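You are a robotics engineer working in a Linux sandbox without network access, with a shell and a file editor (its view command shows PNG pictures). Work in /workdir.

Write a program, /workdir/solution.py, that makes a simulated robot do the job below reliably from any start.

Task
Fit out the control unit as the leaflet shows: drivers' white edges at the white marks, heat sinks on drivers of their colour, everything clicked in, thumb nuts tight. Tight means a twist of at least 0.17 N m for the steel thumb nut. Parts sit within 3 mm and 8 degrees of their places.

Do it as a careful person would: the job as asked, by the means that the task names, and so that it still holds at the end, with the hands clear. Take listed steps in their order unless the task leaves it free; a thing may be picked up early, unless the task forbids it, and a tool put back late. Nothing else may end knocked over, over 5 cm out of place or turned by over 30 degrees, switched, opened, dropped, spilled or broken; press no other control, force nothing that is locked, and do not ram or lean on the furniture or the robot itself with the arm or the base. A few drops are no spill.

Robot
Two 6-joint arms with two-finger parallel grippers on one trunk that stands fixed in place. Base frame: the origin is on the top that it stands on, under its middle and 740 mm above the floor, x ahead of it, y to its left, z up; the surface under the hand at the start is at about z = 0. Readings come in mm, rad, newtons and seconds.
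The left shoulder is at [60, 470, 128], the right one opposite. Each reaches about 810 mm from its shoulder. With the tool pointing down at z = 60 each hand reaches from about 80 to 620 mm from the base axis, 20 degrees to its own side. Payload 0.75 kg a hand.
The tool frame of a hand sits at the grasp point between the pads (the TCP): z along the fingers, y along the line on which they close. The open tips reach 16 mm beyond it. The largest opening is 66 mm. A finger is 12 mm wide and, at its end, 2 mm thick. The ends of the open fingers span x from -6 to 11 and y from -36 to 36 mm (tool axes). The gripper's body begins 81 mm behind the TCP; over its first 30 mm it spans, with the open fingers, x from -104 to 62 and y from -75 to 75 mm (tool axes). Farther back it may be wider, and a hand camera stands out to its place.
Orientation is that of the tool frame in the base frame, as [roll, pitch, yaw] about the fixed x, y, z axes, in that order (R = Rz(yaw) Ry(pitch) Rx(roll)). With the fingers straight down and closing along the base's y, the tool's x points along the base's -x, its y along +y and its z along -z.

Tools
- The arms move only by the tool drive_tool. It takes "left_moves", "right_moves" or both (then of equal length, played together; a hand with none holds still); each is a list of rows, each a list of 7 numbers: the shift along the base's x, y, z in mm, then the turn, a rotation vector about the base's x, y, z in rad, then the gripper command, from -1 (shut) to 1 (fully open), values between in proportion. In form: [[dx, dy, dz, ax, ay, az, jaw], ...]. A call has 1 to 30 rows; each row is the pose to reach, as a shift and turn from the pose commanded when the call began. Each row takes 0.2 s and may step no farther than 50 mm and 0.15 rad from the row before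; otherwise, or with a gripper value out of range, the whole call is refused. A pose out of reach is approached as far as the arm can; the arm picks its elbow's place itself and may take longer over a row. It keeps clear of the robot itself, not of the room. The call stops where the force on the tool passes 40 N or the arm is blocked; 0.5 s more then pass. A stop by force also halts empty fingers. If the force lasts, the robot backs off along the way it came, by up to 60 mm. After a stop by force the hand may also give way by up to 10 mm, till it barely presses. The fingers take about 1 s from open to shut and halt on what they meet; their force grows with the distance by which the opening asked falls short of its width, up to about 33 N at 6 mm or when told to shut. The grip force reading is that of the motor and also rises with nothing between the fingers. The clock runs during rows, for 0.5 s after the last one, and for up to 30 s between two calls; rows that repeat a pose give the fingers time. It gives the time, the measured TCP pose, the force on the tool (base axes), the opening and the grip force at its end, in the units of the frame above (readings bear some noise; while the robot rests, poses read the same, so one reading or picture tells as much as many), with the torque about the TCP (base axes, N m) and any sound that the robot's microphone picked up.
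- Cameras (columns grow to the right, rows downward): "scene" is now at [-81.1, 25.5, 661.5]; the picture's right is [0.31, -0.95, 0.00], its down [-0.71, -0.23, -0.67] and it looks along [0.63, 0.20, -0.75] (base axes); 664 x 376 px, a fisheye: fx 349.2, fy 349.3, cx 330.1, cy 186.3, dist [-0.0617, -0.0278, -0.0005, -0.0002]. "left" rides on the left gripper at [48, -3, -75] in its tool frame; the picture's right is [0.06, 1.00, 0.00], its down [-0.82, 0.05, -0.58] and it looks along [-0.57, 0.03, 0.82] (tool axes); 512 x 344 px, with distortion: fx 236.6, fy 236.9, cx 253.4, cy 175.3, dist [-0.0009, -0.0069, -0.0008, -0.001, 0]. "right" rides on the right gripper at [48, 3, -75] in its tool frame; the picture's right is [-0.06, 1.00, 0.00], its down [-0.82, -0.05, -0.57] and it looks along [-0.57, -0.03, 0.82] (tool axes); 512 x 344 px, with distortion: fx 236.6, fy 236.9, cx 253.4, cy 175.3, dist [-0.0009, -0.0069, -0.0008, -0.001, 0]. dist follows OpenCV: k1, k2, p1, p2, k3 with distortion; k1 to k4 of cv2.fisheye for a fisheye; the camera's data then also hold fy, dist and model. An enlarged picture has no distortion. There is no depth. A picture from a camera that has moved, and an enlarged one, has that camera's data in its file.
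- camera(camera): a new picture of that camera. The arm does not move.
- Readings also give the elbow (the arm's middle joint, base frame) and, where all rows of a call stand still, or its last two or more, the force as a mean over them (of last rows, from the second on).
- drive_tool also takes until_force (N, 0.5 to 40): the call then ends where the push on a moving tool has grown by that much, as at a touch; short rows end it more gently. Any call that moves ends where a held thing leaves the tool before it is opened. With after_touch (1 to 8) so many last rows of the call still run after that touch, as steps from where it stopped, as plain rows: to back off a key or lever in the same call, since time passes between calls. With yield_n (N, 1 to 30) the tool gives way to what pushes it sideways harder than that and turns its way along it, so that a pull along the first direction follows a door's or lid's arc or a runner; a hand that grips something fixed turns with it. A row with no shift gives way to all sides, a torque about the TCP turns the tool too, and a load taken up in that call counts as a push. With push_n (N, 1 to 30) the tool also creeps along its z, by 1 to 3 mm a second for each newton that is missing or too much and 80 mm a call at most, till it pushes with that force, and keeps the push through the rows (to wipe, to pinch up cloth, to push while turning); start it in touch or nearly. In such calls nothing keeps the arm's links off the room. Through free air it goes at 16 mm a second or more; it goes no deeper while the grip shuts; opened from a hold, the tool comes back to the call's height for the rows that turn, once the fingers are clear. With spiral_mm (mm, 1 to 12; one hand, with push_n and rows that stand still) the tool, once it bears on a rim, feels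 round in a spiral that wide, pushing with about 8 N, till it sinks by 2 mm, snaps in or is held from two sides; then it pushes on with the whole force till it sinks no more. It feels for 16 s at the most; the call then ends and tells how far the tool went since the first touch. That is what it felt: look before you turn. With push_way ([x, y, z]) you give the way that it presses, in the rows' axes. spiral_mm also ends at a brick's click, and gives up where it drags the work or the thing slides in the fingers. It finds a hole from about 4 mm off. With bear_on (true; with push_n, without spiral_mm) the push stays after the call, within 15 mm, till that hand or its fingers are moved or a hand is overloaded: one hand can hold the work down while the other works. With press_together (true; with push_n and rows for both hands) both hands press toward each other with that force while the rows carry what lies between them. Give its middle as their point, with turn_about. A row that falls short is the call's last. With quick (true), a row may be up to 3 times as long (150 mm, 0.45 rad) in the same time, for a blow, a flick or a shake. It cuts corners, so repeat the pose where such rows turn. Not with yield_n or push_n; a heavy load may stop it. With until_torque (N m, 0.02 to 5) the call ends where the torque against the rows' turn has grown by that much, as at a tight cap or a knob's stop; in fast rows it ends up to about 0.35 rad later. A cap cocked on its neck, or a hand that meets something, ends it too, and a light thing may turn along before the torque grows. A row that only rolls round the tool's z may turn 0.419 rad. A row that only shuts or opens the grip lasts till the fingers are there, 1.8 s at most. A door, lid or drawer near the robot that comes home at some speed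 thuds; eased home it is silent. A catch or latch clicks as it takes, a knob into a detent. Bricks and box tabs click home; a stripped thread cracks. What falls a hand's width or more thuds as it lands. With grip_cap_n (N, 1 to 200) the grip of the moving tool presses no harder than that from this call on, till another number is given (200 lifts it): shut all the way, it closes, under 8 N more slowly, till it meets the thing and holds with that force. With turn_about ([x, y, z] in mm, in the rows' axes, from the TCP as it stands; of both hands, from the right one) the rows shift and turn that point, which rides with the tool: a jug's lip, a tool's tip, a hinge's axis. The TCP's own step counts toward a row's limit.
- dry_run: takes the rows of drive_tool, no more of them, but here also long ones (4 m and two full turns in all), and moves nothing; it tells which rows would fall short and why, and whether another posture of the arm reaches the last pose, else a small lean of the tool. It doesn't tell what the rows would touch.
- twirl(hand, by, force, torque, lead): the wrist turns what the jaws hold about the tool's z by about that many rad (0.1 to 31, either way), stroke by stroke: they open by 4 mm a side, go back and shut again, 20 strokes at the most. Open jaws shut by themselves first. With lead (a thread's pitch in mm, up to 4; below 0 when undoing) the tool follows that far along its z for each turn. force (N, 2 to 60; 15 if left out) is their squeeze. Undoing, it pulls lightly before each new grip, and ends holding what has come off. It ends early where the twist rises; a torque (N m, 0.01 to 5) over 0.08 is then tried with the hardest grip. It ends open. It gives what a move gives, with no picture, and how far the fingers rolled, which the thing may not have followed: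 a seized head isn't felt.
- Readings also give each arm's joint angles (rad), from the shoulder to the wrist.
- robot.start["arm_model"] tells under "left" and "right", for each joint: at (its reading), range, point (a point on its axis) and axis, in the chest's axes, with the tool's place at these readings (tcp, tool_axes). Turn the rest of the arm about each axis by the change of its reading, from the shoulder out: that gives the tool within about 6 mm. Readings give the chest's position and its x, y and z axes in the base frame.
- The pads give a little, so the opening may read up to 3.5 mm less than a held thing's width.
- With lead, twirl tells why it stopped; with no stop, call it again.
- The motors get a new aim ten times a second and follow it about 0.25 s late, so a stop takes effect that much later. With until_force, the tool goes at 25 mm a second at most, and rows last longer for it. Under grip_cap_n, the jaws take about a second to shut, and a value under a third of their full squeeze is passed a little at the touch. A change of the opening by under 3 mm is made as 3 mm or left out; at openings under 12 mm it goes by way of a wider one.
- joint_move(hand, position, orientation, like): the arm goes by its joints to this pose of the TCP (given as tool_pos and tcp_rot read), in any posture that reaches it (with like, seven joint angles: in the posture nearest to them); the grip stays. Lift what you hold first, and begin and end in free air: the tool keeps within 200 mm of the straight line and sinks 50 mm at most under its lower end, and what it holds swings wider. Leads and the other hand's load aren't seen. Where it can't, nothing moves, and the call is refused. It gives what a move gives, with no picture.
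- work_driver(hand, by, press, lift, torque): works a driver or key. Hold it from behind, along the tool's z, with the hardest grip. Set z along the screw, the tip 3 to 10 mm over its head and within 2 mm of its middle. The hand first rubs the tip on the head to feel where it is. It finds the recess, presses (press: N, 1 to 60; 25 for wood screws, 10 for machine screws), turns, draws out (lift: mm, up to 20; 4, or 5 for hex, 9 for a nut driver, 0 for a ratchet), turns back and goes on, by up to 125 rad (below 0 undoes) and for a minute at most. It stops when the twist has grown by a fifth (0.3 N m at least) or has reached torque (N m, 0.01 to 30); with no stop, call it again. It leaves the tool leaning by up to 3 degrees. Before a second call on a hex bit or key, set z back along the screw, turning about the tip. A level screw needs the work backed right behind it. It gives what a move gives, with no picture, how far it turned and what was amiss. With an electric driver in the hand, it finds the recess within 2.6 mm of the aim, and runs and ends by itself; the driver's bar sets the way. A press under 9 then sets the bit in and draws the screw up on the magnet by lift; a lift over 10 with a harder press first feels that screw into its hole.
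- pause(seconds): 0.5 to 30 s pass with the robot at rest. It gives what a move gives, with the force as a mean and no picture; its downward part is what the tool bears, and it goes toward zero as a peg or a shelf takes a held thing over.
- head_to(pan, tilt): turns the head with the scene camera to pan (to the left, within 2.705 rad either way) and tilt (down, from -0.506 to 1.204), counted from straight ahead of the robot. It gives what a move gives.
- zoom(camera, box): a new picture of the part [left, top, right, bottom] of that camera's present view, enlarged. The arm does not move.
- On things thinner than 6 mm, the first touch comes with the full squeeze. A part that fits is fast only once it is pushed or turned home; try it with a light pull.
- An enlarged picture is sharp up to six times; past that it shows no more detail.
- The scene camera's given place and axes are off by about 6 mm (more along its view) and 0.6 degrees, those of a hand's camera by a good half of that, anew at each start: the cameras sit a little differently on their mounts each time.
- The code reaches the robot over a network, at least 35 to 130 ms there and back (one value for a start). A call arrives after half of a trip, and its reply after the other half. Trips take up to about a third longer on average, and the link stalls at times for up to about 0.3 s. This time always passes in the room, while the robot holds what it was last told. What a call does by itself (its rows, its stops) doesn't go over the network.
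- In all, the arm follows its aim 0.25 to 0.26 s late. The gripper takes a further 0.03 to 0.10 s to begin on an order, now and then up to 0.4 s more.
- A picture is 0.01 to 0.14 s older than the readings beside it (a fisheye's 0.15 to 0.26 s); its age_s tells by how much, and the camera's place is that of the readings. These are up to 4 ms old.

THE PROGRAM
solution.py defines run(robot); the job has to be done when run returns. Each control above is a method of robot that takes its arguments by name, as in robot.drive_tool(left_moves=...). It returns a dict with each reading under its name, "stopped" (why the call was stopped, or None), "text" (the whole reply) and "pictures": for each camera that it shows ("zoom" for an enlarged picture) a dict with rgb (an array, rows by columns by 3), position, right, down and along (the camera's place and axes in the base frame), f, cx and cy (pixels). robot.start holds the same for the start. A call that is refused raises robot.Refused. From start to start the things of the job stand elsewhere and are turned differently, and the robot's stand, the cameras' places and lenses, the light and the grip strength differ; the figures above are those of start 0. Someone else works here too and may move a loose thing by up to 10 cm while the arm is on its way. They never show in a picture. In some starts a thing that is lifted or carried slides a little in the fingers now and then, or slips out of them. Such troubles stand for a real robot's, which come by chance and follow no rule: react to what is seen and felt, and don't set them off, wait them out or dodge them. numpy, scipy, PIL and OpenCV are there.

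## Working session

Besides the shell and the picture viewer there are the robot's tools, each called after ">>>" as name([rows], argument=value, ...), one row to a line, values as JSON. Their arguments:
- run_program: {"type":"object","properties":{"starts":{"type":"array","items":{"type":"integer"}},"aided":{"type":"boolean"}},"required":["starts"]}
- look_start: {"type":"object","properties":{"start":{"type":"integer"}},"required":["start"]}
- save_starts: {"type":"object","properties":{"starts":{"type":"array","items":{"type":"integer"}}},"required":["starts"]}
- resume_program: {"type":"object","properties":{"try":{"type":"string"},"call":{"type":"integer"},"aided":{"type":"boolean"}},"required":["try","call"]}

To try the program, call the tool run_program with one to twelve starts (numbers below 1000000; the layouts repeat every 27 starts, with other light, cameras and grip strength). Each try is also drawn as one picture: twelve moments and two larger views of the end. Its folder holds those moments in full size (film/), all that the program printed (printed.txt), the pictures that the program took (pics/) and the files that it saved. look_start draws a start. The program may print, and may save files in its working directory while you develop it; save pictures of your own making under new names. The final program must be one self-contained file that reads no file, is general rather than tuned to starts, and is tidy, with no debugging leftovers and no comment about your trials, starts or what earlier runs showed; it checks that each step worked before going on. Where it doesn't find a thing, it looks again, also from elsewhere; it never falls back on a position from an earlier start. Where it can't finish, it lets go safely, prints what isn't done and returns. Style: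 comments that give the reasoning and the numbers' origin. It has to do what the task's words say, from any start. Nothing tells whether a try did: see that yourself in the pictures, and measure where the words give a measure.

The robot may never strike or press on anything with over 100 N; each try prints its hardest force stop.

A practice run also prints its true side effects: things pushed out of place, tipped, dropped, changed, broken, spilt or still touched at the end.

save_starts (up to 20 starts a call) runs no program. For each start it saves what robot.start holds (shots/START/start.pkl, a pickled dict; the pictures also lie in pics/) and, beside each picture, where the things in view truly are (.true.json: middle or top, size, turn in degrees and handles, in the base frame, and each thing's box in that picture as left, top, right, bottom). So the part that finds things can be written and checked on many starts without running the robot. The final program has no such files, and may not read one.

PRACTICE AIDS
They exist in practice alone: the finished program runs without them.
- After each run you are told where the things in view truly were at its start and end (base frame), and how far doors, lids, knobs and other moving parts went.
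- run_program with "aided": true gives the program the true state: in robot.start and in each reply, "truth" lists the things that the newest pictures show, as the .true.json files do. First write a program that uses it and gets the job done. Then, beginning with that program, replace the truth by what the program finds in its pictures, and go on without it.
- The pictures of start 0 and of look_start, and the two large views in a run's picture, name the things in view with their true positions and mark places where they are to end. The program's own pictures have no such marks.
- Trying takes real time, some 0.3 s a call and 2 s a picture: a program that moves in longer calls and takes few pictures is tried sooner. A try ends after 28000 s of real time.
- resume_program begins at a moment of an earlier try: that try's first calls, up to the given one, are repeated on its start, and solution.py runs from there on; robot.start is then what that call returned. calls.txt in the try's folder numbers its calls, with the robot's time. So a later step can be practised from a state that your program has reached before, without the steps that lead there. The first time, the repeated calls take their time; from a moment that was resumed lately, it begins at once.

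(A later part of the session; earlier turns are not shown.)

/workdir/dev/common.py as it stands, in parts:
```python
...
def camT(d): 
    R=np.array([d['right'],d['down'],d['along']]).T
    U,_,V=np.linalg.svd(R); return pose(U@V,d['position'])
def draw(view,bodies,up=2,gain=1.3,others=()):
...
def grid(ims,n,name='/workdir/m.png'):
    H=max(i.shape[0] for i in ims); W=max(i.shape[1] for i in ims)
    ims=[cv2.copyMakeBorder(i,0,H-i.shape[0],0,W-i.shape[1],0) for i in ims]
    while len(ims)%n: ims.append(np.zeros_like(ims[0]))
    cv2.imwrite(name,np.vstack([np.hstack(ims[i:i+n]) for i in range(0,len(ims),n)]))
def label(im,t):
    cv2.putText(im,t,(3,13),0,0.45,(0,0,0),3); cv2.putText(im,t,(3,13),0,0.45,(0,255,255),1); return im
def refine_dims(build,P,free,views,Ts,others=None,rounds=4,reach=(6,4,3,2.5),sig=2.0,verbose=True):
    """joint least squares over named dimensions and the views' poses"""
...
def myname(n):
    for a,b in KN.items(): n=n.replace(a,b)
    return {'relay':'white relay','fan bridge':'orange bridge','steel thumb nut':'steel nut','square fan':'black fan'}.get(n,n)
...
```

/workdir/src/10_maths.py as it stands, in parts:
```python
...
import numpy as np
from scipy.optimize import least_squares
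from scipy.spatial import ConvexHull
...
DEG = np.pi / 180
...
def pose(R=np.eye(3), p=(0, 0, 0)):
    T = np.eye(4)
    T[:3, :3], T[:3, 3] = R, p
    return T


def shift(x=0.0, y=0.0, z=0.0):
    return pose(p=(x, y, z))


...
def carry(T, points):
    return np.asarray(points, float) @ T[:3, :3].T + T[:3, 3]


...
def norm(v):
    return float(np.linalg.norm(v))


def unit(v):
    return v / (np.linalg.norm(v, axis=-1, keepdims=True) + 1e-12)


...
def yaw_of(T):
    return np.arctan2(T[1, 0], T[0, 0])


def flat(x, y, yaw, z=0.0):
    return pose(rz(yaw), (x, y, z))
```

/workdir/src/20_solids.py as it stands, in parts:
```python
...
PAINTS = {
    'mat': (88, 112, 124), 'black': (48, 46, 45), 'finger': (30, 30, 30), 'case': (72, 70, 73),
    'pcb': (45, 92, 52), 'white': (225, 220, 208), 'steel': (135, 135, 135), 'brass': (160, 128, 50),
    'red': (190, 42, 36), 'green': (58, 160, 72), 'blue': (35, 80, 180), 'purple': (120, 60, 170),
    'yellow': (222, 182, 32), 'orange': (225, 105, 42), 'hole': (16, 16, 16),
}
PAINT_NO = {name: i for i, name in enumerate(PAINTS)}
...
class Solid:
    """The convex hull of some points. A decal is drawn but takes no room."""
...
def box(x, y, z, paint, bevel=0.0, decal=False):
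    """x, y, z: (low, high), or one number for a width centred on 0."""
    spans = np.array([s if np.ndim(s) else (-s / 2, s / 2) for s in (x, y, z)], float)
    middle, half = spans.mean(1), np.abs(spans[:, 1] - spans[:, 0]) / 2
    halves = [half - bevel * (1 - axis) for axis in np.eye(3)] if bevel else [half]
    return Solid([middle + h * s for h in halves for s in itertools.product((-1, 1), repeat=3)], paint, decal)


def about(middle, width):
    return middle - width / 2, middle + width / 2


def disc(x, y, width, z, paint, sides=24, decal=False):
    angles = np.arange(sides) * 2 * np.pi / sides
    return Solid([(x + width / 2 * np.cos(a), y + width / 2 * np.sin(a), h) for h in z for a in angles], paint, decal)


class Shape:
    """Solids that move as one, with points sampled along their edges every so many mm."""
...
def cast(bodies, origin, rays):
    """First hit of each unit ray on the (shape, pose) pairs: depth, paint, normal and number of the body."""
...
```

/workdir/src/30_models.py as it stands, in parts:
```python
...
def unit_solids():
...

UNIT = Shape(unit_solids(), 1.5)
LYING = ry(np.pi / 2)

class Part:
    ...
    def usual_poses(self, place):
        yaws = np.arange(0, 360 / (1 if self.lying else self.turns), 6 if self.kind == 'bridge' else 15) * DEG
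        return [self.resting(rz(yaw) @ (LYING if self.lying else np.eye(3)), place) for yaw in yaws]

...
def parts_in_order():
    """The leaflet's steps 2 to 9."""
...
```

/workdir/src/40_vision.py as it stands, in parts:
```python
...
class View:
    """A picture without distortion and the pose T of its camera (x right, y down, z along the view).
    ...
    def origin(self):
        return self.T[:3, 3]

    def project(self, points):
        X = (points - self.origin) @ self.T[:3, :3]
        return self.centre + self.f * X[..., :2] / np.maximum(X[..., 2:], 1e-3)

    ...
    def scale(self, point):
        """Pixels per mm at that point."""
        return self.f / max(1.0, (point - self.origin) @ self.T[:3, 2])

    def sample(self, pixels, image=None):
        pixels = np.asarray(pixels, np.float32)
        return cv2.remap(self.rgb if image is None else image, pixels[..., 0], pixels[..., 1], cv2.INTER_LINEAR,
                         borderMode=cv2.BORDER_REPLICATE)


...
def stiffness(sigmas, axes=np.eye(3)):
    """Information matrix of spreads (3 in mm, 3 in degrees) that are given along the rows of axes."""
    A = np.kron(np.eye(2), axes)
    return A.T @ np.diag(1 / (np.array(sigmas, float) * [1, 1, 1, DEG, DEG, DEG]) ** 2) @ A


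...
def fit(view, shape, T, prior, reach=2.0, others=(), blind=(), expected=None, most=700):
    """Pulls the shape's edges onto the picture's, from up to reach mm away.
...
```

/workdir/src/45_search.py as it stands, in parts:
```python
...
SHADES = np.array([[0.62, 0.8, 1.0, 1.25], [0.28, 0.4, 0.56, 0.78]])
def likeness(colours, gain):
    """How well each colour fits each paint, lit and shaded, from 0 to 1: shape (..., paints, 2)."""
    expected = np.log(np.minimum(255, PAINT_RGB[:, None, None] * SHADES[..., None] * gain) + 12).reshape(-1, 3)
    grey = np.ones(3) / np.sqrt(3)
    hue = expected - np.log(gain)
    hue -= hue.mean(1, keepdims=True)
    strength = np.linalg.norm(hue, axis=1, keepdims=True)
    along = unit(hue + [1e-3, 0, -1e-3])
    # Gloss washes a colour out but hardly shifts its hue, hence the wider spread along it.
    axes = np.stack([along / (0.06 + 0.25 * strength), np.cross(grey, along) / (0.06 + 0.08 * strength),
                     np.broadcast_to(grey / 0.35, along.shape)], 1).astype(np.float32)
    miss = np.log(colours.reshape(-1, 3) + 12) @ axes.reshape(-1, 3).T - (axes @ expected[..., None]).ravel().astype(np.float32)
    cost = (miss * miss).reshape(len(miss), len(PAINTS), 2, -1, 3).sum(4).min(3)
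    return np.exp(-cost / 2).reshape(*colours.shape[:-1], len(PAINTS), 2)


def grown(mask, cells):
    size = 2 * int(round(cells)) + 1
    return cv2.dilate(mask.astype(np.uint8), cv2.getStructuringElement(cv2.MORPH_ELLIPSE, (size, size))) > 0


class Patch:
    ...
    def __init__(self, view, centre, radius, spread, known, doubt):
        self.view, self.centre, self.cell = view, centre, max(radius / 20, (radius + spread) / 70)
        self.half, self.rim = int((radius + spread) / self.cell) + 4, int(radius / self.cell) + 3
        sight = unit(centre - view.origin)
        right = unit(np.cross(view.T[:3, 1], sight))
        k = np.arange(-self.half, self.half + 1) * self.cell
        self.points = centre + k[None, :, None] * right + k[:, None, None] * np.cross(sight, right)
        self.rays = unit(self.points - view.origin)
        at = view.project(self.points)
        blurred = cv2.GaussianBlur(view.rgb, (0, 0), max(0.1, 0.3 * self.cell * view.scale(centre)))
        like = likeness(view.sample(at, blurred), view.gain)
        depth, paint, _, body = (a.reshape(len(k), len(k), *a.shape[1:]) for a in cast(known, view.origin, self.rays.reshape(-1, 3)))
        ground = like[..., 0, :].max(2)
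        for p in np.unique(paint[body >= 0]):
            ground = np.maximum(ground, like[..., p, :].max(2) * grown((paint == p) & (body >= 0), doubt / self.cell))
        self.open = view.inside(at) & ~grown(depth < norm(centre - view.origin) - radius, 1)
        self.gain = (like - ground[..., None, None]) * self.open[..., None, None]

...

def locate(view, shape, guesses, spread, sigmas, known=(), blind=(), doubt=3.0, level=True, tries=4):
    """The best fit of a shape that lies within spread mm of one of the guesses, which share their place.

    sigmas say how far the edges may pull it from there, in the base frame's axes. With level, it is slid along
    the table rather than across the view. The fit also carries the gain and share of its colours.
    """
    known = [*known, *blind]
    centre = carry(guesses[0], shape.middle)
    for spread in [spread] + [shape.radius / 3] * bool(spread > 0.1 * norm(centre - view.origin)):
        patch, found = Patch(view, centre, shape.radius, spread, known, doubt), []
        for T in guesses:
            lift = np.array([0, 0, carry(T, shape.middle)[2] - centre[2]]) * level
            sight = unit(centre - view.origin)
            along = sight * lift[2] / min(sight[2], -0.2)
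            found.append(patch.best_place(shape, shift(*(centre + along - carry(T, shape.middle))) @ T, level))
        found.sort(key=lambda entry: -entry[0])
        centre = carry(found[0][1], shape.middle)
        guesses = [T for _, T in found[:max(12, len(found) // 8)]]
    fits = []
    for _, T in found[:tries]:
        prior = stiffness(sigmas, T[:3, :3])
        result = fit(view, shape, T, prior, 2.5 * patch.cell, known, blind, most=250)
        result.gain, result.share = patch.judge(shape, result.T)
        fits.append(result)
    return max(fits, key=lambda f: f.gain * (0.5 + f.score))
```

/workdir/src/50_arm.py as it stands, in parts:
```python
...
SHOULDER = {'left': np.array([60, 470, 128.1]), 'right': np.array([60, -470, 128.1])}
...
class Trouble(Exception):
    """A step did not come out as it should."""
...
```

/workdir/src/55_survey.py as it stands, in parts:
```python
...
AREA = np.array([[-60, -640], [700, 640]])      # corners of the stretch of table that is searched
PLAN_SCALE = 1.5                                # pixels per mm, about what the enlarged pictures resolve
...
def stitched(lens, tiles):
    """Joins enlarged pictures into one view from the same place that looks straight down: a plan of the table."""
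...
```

View /workdir/m.png

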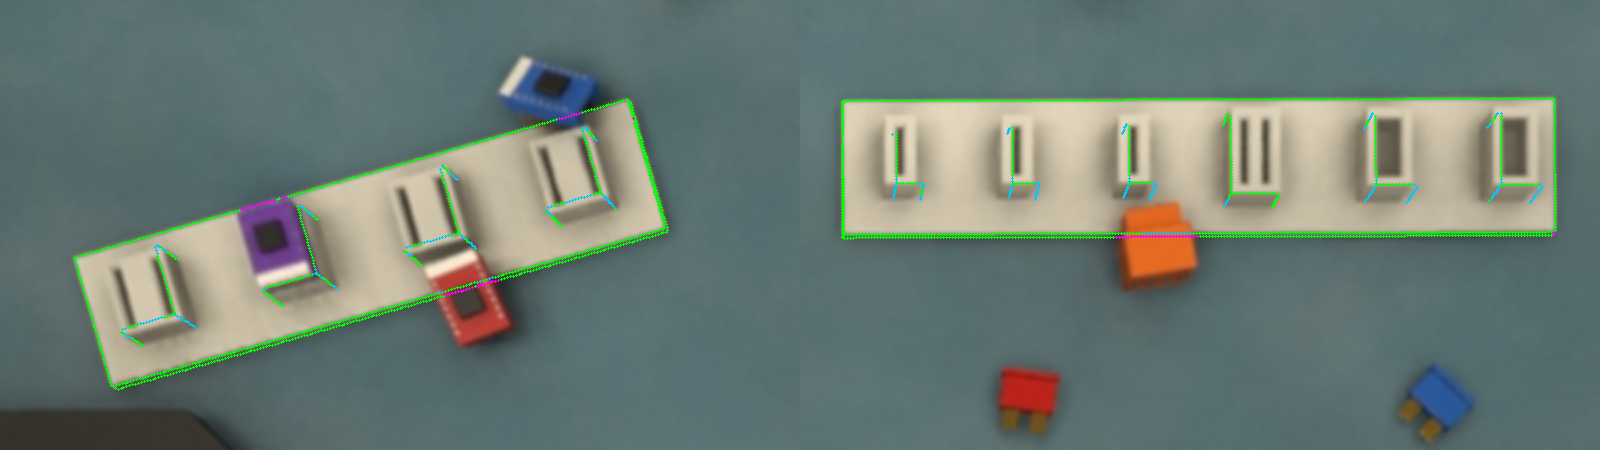

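```bash
cd /workdir && python3 - <<'E'
s=open('src/30_models.py').read()
s=s.replace('''UNIT = Shape(unit_solids(), 1.5)
''','''def rack(length, sockets):
    """The parts came in two racks. sockets: x, width, depth, height, and the middles and width of its slots."""
    solids = [box(length, 44.5, (0, 2.5), 'white')]
    for x, width, depth, top, slots, slot in sockets:
        solids += [box(about(x, width), depth, (1, top), 'white')]
        solids += [box(about(x + dx, slot), depth - 4, (top - 1, top + 0.02), 'case', decal=True) for dx in slots]
    return Shape(solids, 1.5)


UNIT = Shape(unit_solids(), 1.5)
RACK_SEATS = [shift(x, 0, 11) for x in (-72, -24, 24, 72)]
DRIVER_RACK = rack(191, [(T[0, 3], 20, 24, 11, (-6.35, 6.35), 2) for T in RACK_SEATS])
FUSE_RACK = rack(237, [(x, 9, 22, 12.5, (0,), 2.5) for x in (-99.5, -61, -22.5)] + [(17.5, 16, 28, 11.5, (-3.2, 3.2), 2.5)]
                 + [(x, 14, 25, 13.5, (0,), 8.5) for x in (61, 102.5)])
# The leaflet is an A3 board that leans back by 30 degrees; its origin is the middle of its foot.
LEAFLET = Shape([Solid([(x, y, z) for y in (-210, 210) for x, z in ((0, 0), (150, 257), (200, 0))], 'white')], 6)
ARM_BASE = Shape([disc(0, 0, 220, (0, 22), 'case', 12), disc(0, 0, 150, (0, 190), 'case', 12), box((-220, 0), 130, (0, 90), 'case')], 8)
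HEAD_POST = Shape([disc(0, 0, 110, (0, 12), 'steel', 12), box((-110, 40), 80, (0, 500), 'case')], 8)
''')
open('src/30_models.py','w').write(s)
s=open('src/45_search.py').read()
s=s.replace('''        blurred = cv2.GaussianBlur(view.rgb, (0, 0), max(0.1, 0.3 * self.cell * view.scale(centre)))
        like = likeness(view.sample(at, blurred), view.gain)
''','''        blur = 0.35 * self.cell * view.scale(centre)
        like = likeness(np.mean([view.sample(at + blur * np.array(corner)) for corner in itertools.product((-1, 0, 1), repeat=2)], 0), view.gain)
''')
s=s.replace('''    miss = np.log(colours.reshape(-1, 3) + 12) @ axes.reshape(-1, 3).T - (axes @ expected[..., None]).ravel().astype(np.float32)
    cost = (miss * miss).reshape(len(miss), len(PAINTS), 2, -1, 3).sum(4).min(3)
    return np.exp(-cost / 2).reshape(*colours.shape[:-1], len(PAINTS), 2)
''','''    centres, costs = (axes @ expected[..., None]).astype(np.float32), []
    for some in np.array_split(np.log(colours.reshape(-1, 3).astype(np.float32) + 12), colours.size // 12000 + 1):
        miss = axes @ some.T - centres
        costs.append((miss * miss).sum(1).reshape(2 * len(PAINTS), SHADES.shape[1], -1).min(1).T)
    return np.exp(-np.vstack(costs) / 2).reshape(*colours.shape[:-1], len(PAINTS), 2)
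''')
open('src/45_search.py','w').write(s)
s=open('src/55_survey.py').read()
s+='''

class Survey:
    """Finds things in a plan of the table by what its colours leave unexplained."""

    CELL = 2.0

    def __init__(self, plan):
        self.plan, size = plan, 1 / (self.CELL * PLAN_SCALE)
        self.like = likeness(cv2.resize(plan.rgb, None, fx=size, fy=size, interpolation=cv2.INTER_AREA), plan.gain)
        cells = np.indices(self.like.shape[:2]).reshape(2, -1).T
        self.places = np.c_[AREA[1] - (cells + 0.5) * self.CELL, np.zeros(len(cells))].reshape(*self.like.shape[:2], 3)
        self.ground, self.known = self.like[..., 0, :].max(2), []

    def explain(self, shape, T, wholly=False, doubt=5.0):
        """From now on the colours of this body, or all that it covers, no longer count."""
        rays = unit(self.places.reshape(-1, 3) - self.plan.origin)
        _, paint, _, body = (a.reshape(*self.ground.shape, -1)[..., 0] for a in cast([(shape, T)], self.plan.origin, rays))
        for p in np.unique(paint[body == 0]):
            covered = grown((paint == p) & (body == 0), doubt / self.CELL)
            self.ground = np.maximum(self.ground, covered * (1 if wholly else self.like[..., p, :].max(2)))
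        self.known.append((shape, T))

    def excess(self, paint):
        return np.maximum(self.like[..., PAINT_NO[paint], :].max(2) - self.ground, 0)

    def peaks(self, paint, width, height, count):
        """The places, at that height, where a square so wide holds most of the paint."""
        cells = 2 * round(width / self.CELL / 2) + 1
        amount, places = cv2.GaussianBlur(cv2.blur(self.excess(paint), (cells, cells)), (0, 0), cells / 5), []
        while len(places) < count and amount.max() > 0.03:
            at = np.unravel_index(amount.argmax(), amount.shape)
            places.append(self.places[at] + (self.plan.origin - self.places[at]) * height / self.plan.origin[2])
            cv2.circle(amount, (int(at[1]), int(at[0])), int(1.2 * cells), 0, -1)
        return places

    def pale_blobs(self):
        """The table's points in each stretch of white, the largest first."""
        count, number = cv2.connectedComponents(grown(self.like[..., PAINT_NO['white'], 0] - self.ground > 0.25, 1).astype(np.uint8))
        return sorted((self.places[number == k] for k in range(1, count)), key=len, reverse=True)

    def leaflet(self):
        """Its foot is the longest side of its outline that faces the robot."""
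        def feet():
            for blob in self.pale_blobs()[:4]:
                hull = blob[ConvexHull(blob[:, :2]).vertices].astype(np.float32)
                hull = cv2.approxPolyDP(hull[:, None, :2], 5, True)[:, 0]
                for a, b in zip(hull, np.roll(hull, -1, 0)):
                    if a[1] > b[1] and blob[:, 0].max() > AREA[1, 0] - 10:
                        yield norm(a - b), flat(*(a + b) / 2, np.arctan2(b[0] - a[0], a[1] - b[1]))

        length, T = max(feet(), key=lambda foot: foot[0], default=(0, None))
        if length < 250:
            raise Trouble('the leaflet is not in view')
        return fit(self.plan, LEAFLET, T, stiffness([8, 30, 0.1, 0.1, 0.1, 3]), 15).T

    def best(self, shape, places, turns, spread):
        """The best fit of something large that stands on the table near one of these places."""
        fits = [locate(self.plan, shape, [flat(*place[:2], yaw) for yaw in np.arange(0, 360 / turns, 6) * DEG], spread,
                       [6, 6, 1, 0.5, 0.5, 5], self.known) for place in places]
        return max(fits, key=merit, default=None)

    def racks(self):
        """Each rack with its pose. They are told apart by their lengths."""
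        places = [blob.mean(0) for blob in self.pale_blobs()[:3] if len(blob) * self.CELL ** 2 > 2500]
        for shape, turns in ((FUSE_RACK, 1), (DRIVER_RACK, 2)):
            found = self.best(shape, places, turns, 40)
            if found and found.share > 0.3:
                self.explain(shape, found.T)
                places = [place for place in places if norm(place - found.T[:3, 3]) > 45]
                yield shape, found.T

    def parts(self, parts):
        """Gives each of these parts the best of the spots of its colour, no two parts the same spot."""
        for colour in dict.fromkeys(part.colour for part in parts):
            rivals = [part for part in parts if part.colour == colour]
            places = self.peaks(colour, max(part.shape.radius for part in rivals) * 1.1, 8, len(rivals) + 3)
            fits = [[locate(self.plan, part.shape, part.usual_poses(place), 12, [4, 4, 3, 8, 8, 10], self.known, tries=3)
                     for place in places] for part in rivals]
            for row, column in zip(*linear_sum_assignment(np.array([[merit(f) for f in row] for row in fits]), maximize=True)):
                yield rivals[row], fits[row][column]
'''
open('src/55_survey.py','w').write(s)
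s=open('src/45_search.py').read()
s=s.replace("    return max(fits, key=lambda f: f.gain * (0.5 + f.score))","    return max(fits, key=merit)")
s=s.replace("def locate(","def merit(found):\n    return found.gain * (0.2 + found.score)\n\n\ndef locate(")
open('src/45_search.py','w').write(s)
s=open('src/10_maths.py').read().replace("import least_squares","import least_squares, linear_sum_assignment"); open('src/10_maths.py','w').write(s)
E
cat > dev/t4.py <<'E'
exec(open('dev/common.py').read())
S=pickle.load(open(sys.argv[1],'rb')); t0=time.time()
sv=Survey(stitched(S[0],S[1:])); parts=parts_in_order()
for p in SHOULDER.values(): sv.explain(ARM_BASE,shift(*p[:2]),True,12)
sv.explain(HEAD_POST,shift(0,0),True,12)
L=sv.leaflet(); sv.explain(LEAFLET,L,True); print(L[:3,3],yaw_of(L),time.time()-t0)
f=sv.best(UNIT,sv.peaks('pcb',100,42,2),1,30); print('unit',f.T[:3,3],yaw_of(f.T)/DEG,f.score,f.share,time.time()-t0); sv.explain(UNIT,f.T)
for sh,T in sv.racks(): print('rack',T[:3,3],yaw_of(T)/DEG,time.time()-t0)
b=[p for p in parts if p.kind=='bridge'][0]
f=sv.best(b.shape,sv.peaks('orange',100,8,2),2,60); print('bridge',f.T[:3,3],f.score,f.share); sv.explain(b.shape,f.T)
tr=list({t['name']+str(t['centre']):t for d in S for t in d['truth']}.values()); B=list(sv.known)
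for p,f in sv.parts([p for p in parts if p is not b]):
    c=carry(f.T,p.shape.middle); ts=[t for t in tr if myname(t['name'])==p.name]; B.append((p.shape,f.T))
    print(p.name,(c-ts[0]['centre']).round(1) if ts else c.round(),f'sc {f.score:.2f} gain {f.gain:.0f} sh {f.share:.2f} t {time.time()-t0:.1f}')
cv2.imwrite('m.png',draw(sv.plan,B,up=1,gain=1)[50:1000,0:1700])
E
rm -f m.png; python3 dev/t4.py runs/011_start3/survey.pkl
```

```text
[555.586  -2.185   0.001] 0.14326065007945546 1.3216514587402344
unit [418.6    80.519   2.34 ] 86.09929684053272 0.7271944696557745 0.3803347687223064 2.4317808151245117
rack [218.089 375.204   0.297] 106.09981543708282 2.9994492530822754
rack [ 270.335 -194.842   -0.293] 90.3760027565827 3.2005817890167236
bridge [ 742.883 -570.109   -0.167] 0.5201144561133569 0.03680948178652684
red driver [-0.7  2.7  0.3] sc 0.57 gain 99 sh 0.22 t 4.0
red sink [ 0.9  5.3 -1. ] sc 0.82 gain 76 sh 0.25 t 4.0
green driver [-0.7  6.6  0.1] sc 0.56 gain 196 sh 0.53 t 4.6
green sink [-0.4  2.6 -0.1] sc 0.78 gain 123 sh 0.42 t 4.6
blue driver [ 1.1  4.4 -2.3] sc 0.42 gain 98 sh 0.24 t 5.5
blue sink [ 0.9  5.5 -0.3] sc 0.72 gain 95 sh 0.32 t 5.5
blue fuse [0.9 1.  1.1] sc 0.80 gain 176 sh 0.60 t 5.5
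purple driver [ 0.8  7.4 -4.7] sc 0.70 gain 129 sh 0.30 t 6.0
purple sink [ 0.2  3.3 -0.6] sc 0.80 gain 80 sh 0.27 t 6.0
yellow fuse [ 275.5 -255.8   -0.9] sc 0.17 gain 16 sh 0.06 t 6.3
white relay [ 327.4 -488.3    0.7] sc 0.37 gain 292 sh 0.63 t 6.7
orange block [-91.1 332.5  -0.2] sc 0.52 gain 273 sh 0.67 t 7.0
steel nut [ 627. -624.    6.] sc 0.16 gain 185 sh 0.53 t 7.1
steel nut [ 675. -470.    5.] sc 0.12 gain 161 sh 0.40 t 7.1
black fan [ 588. -638.    5.] sc 0.56 gain 305 sh 0.47 t 7.3
```

```bash
cd /workdir && cat >> dev/t4.py <<'E'
ims=[label(cv2.cvtColor((np.clip(sv.like[...,PAINT_NO[c],:].max(2)*255,0,255)).astype('u1'),cv2.COLOR_GRAY2BGR),c) for c in('mat','red','orange','yellow','white','steel','black','green')]+[cv2.cvtColor((sv.ground*255).astype('u1'),cv2.COLOR_GRAY2BGR)]
grid(ims,3,'m2.png')
E
rm -f m2.png; python3 dev/t4.py runs/011_start3/survey.pkl >/dev/null
```

```text
(no output)
```

View /workdir/m2.png

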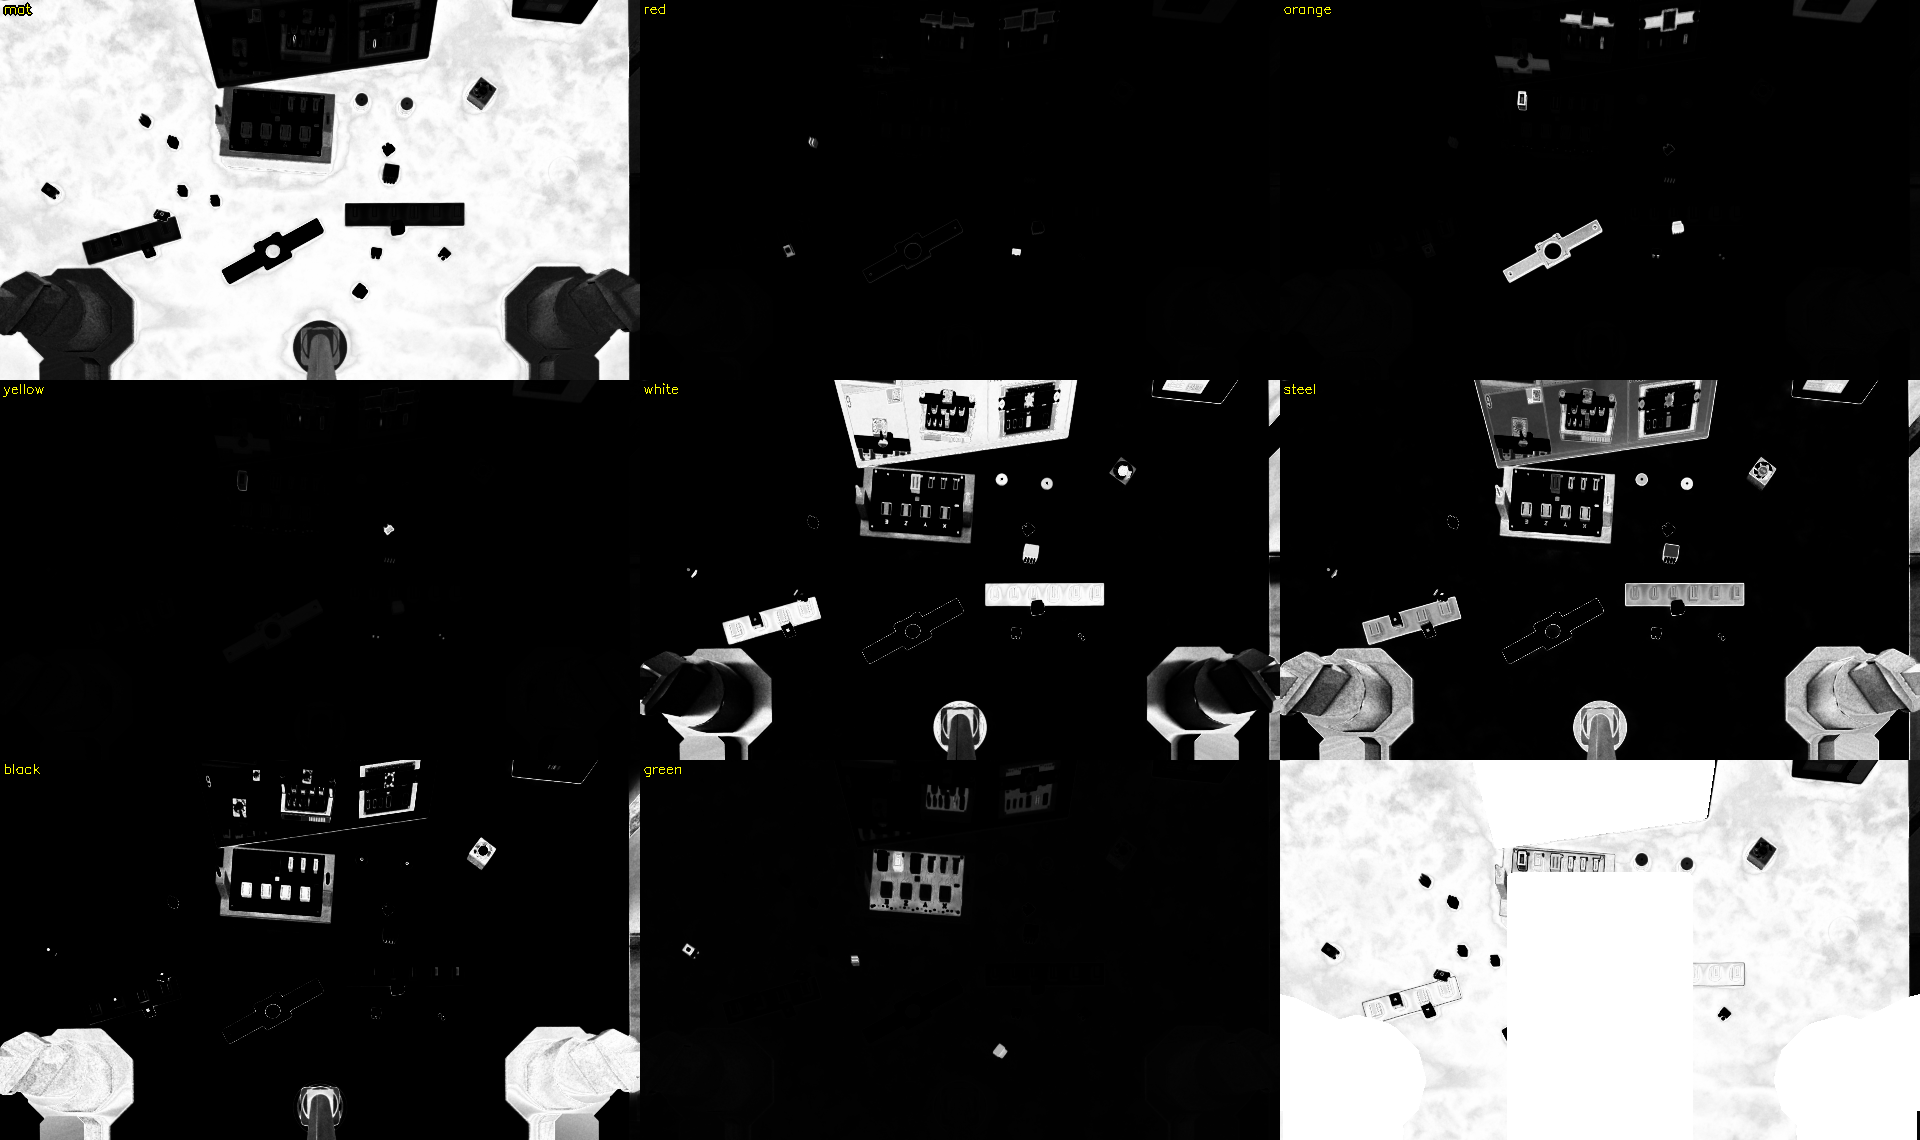

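```bash
cd /workdir && python3 - <<'E'
s=open('src/30_models.py').read()
s=s.replace("""HEAD_POST = Shape([disc(0, 0, 110, (0, 12), 'steel', 12), box((-110, 40), 80, (0, 500), 'case')], 8)""",
"""HEAD_POST = Shape([disc(5, 0, 110, (0, 12), 'steel', 12),
                   Solid([(x, y, z) for y in (-40, 40) for x, z in ((-40, 0), (45, 0), (-120, 400), (-40, 400))], 'case')], 8)""")
open('src/30_models.py','w').write(s)
s=open('src/55_survey.py').read()
s=s.replace("""        self.ground, self.known = self.like[..., 0, :].max(2), []
""","""        # Only what lies on the mat counts, not the floor beside the table.
        mat = cv2.erode((self.like[..., 0, 0] > 0.6).astype(np.uint8), np.ones((7, 7)))
        beside = cv2.fillConvexPoly(np.ones(mat.shape, np.float32), cv2.convexHull(cv2.findNonZero(mat)), 0)
        self.ground, self.known = np.maximum(self.like[..., 0, :].max(2), beside), []
""")
s=s.replace("blob[:, 0].max() > AREA[1, 0] - 10","blob[:, 0].max() > AREA[1, 0] - 30")
a=s.index("    def racks"); b=s.index("    def parts")
s=s[:a]+'''    def racks(self):
        """Each rack with its pose."""
        places = [blob.mean(0) for blob in self.pale_blobs()[:3] if len(blob) * self.CELL ** 2 > 2500]
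        shapes = (FUSE_RACK, DRIVER_RACK)
        fits = [[self.best(shape, [place], 1, 40) for place in places] for shape in shapes]
        return [(shape, found.T) for shape, found in shared_out(shapes, fits) if found.share > 0.3]

'''+s[b:]
a=s.index("            for row, column in zip(*linear")
s=s[:a]+"            yield from shared_out(rivals, fits)\n"
s=s.replace("class Survey:",'''def shared_out(things, fits):
    """Pairs things with fits from their rows, no two from the same column, for the greatest merit in all."""
    rows, columns = linear_sum_assignment(np.array([[merit(found) for found in row] for row in fits]), maximize=True)
    return [(things[row], fits[row][column]) for row, column in zip(rows, columns)]


class Survey:''')
open('src/55_survey.py','w').write(s)
s=open('dev/t4.py').read().replace("print('rack',T[:3,3],yaw_of(T)/DEG,time.time()-t0)","print('rack',T[:3,3],yaw_of(T)/DEG,time.time()-t0); sv.explain(sh,T)"); open('dev/t4.py','w').write(s)
E
rm -f m.png; python3 dev/t4.py runs/011_start3/survey.pkl
```

```text
[555.586  -2.185   0.001] 0.14326065007945546 1.0957136154174805
unit [418.821  80.511   2.025] 86.0971669172155 0.7100974541364002 0.3455923663245307 1.964827537536621
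rack [ 270.587 -167.103   -0.817] -89.51494028654973 2.855844259262085
rack [218.179 375.069   0.186] 106.27453441219802 2.8642311096191406
bridge [195.374  93.826   0.253] 0.8485271990343596 0.7171269999861152
red driver [-0.7  2.7  0.3] sc 0.57 gain 99 sh 0.22 t 4.2
red sink [ 0.9  5.3 -1. ] sc 0.82 gain 76 sh 0.25 t 4.2
red fuse [0.5 1.6 0.2] sc 0.82 gain 206 sh 0.69 t 4.2
green driver [-0.7  6.6  0.1] sc 0.56 gain 196 sh 0.53 t 5.0
green sink [-0.4  2.6 -0.1] sc 0.78 gain 123 sh 0.42 t 5.0
green block [-0.9  0.7  3.2] sc 0.69 gain 330 sh 0.62 t 5.0
blue driver [ 1.   4.5 -2.2] sc 0.44 gain 100 sh 0.24 t 6.0
blue sink [ 0.9  5.5 -0.3] sc 0.72 gain 95 sh 0.32 t 6.0
blue fuse [0.9 1.  1.1] sc 0.80 gain 176 sh 0.60 t 6.0
purple driver [ 1.   7.8 -5.2] sc 0.76 gain 122 sh 0.29 t 6.4
purple sink [ 0.2  3.3 -0.6] sc 0.80 gain 80 sh 0.27 t 6.4
yellow fuse [ 2.5  1.7 -1.3] sc 0.67 gain 182 sh 0.69 t 6.8
white relay [0.9 1.9 1.4] sc 0.76 gain 622 sh 0.77 t 7.2
orange block [0.6 1.  1.2] sc 0.71 gain 406 sh 0.76 t 7.5
steel nut [ 482. -170.    7.] sc 0.58 gain 141 sh 0.31 t 7.6
steel nut [ 675. -470.    5.] sc 0.12 gain 161 sh 0.40 t 7.6
black fan [ 506. -319.    7.] sc 0.82 gain 569 sh 0.36 t 7.8
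```

```bash
cd /workdir && cat > dev/geo_nut.py <<'E'
exec(open('dev/common.py').read())
L=pickle.load(open('runs/005_start0/log.pkl','rb'))['log']
print([d['name'] for d in L])
ims=[label(d['rgb'][:,:,::-1].copy(),d['name']) for d in L if 'nut' in d['name'] or 'fan' in d['name'] and 'bridge' not in d['name']]
grid(ims[:9],3)
E
rm -f m.png; python3 dev/geo_nut.py
```

```text
['u0', 'u0_0', 'u0_1', 'u0_2', 'u0_3', 'u0_4', 'u0_5', 'u1', 'u1_0', 'u1_1', 'u1_2', 'u1_3', 'u1_4', 'u1_5', 'u2', 'u2_0', 'u2_1', 'u2_2', 'u2_3', 'u2_4', 'u2_5', 'u3', 'u3_0', 'u3_1', 'u3_2', 'u3_3', 'u3_4', 'u3_5', 'drv0', 'drv1', 'drv2', 'snk0', 'snk1', 'snk2', 'brg0', 'brg0_0', 'brg0_1', 'brg1', 'brg1_0', 'brg1_1', 'brg2', 'brg2_0', 'brg2_1', 'rackl', 'fus0', 'fus1', 'fus2', 'rel0', 'rel1', 'rel2', 'ter0', 'ter1', 'ter2', 'nut0', 'nut1', 'nut2', 'fan0', 'fan1', 'fan2', 'rackr']
```

View /workdir/m.png

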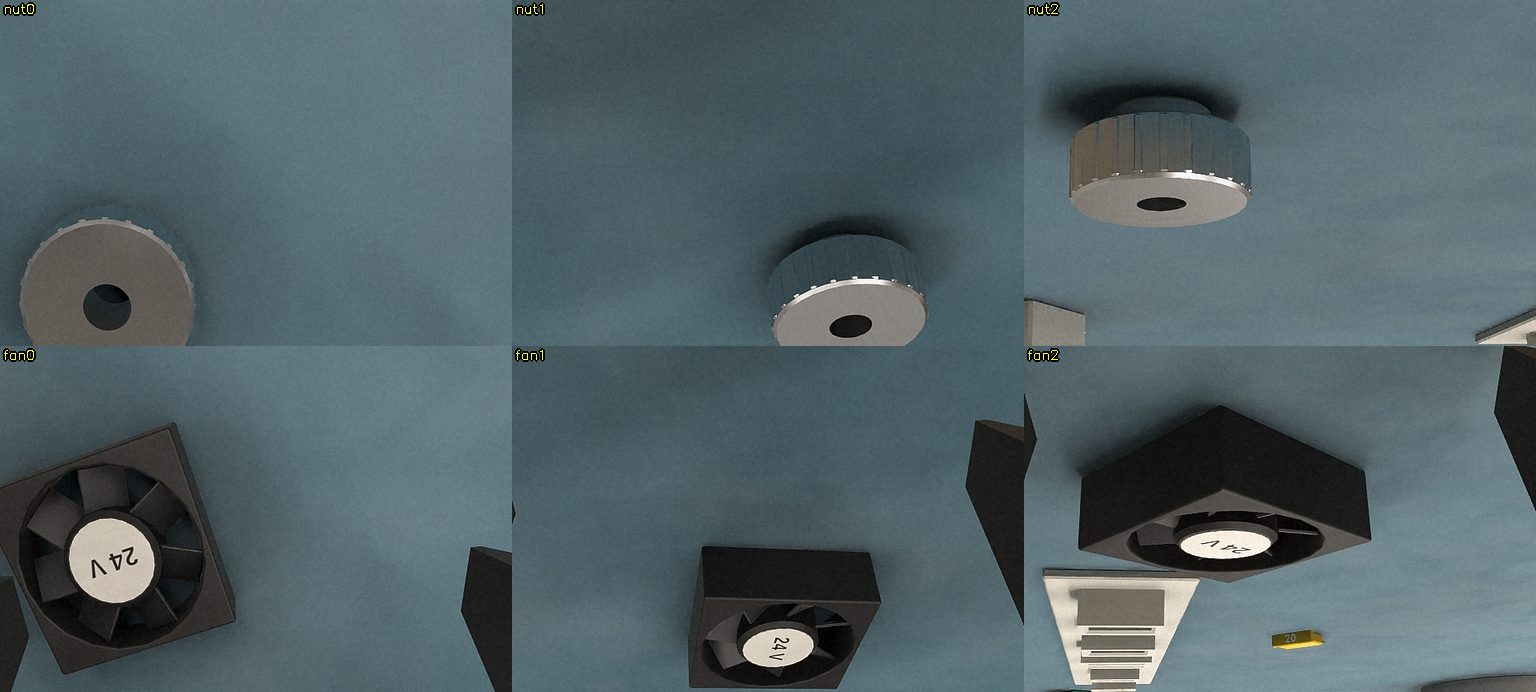

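```bash
cd /workdir && cat > dev/geo_nut.py <<'E'
exec(open('dev/common.py').read())
L={d['name']:d for d in pickle.load(open('runs/005_start0/log.pkl','rb'))['log']}
def nut(P,raw=False):
    s=[disc(0,0,P['top'],(12,13.02),'steel',decal=True),disc(0,0,P['D'],(P['b'],P['e']),'mat'),disc(0,0,P['B'],(0,5),'mat',16),disc(0,0,P['h'],(12,13.04),'hole',16,decal=True)]
    return s if raw else Shape(s,.4)
def fan(P,raw=False):
    s=[box(40,40,(0,P['H']),'black',.5),disc(0,0,P['l'],(14,P['H']+.02),'white',decal=True)]
    return s if raw else Shape(s,.4)
ims=[]
for name,b,P,free in(('nut',nut,dict(top=22.6,D=23.8,b=4,e=12.5,B=13,h=6.4),['top','b','e','B','h']),('fan',fan,dict(H=15,l=17.5),['H','l'])):
    vs=[View(L[f'{name}{k}'],camT(L[f'{name}{k}'])) for k in range(3)]; Ts=[]
    for k,v in enumerate(vs):
        px={'nut':[(107,300),(850,318),(1161,190)],'fan':[(108,550),(780,630),(1225,510)]}[name][k]; px=np.array([[px[0]%512,px[1]%346]],float)
        r=v.rays(px)[0]; X=v.origin+r*(9-v.origin[2])/r[2]
        sh=b(P); best=None
        for sc in(.9,1,1.1):
            Y=v.origin+(X-v.origin)*sc
            f=locate(v,sh,[flat(*Y[:2],a*DEG,Y[2]-8) for a in range(0,90 if name=='fan' else 10,10)],8,[8,8,8,5,5,10 if name=='fan' else .1],level=False)
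            f=fit(v,sh,f.T,stiffness([8,8,8,5,5,10 if name=='fan' else .1]),1.5)
            if best is None or f.score>best.score: best=f
        Ts.append(best.T); print(best.score)
    P,Ts=refine_dims(b,P,free,vs,Ts)
    ims+=[draw(v,[(b(P),T)],up=1) for v,T in zip(vs,Ts)]
    v=vs[0]; print(v.sample(v.project(carry(Ts[0],[[8,0,13],[0,8,13],[17.5,17.5,15]]))[None])/v.gain)
grid(ims,3)
print([t for t in L['nut0']['truth'] if 'nut' in t['name']][:1])
E
rm -f m.png; python3 dev/geo_nut.py
```

```text
0.364182848532351
0.5134833876964231
0.5822912875007669
rms 0.235 top=23.08(0.05) b=3.43(0.11) e=12.41(0.03) B=14.73(0.20) h=6.60(0.05)
[[[91.022 87.967 85.706]
  [93.619 89.058 86.133]
  [91.205 88.999 84.954]]]
0.6760318284720953
0.8221079592280546
0.7546010070488178
rms 0.216 H=15.01(0.03) l=17.25(0.03)
[[[184.719 181.989 175.229]
  [156.825 154.892 151.207]
  [ 45.803  44.372  43.112]]]Traceback (most recent call last):
  File "/workdir/dev/geo_nut.py", line 26, in <module>
    print([t for t in L['nut0']['truth'] if 'nut' in t['name']][:1])
                      ~~~~~~~~~^^^^^^^^^
TypeError: 'NoneType' object is not iterable
```

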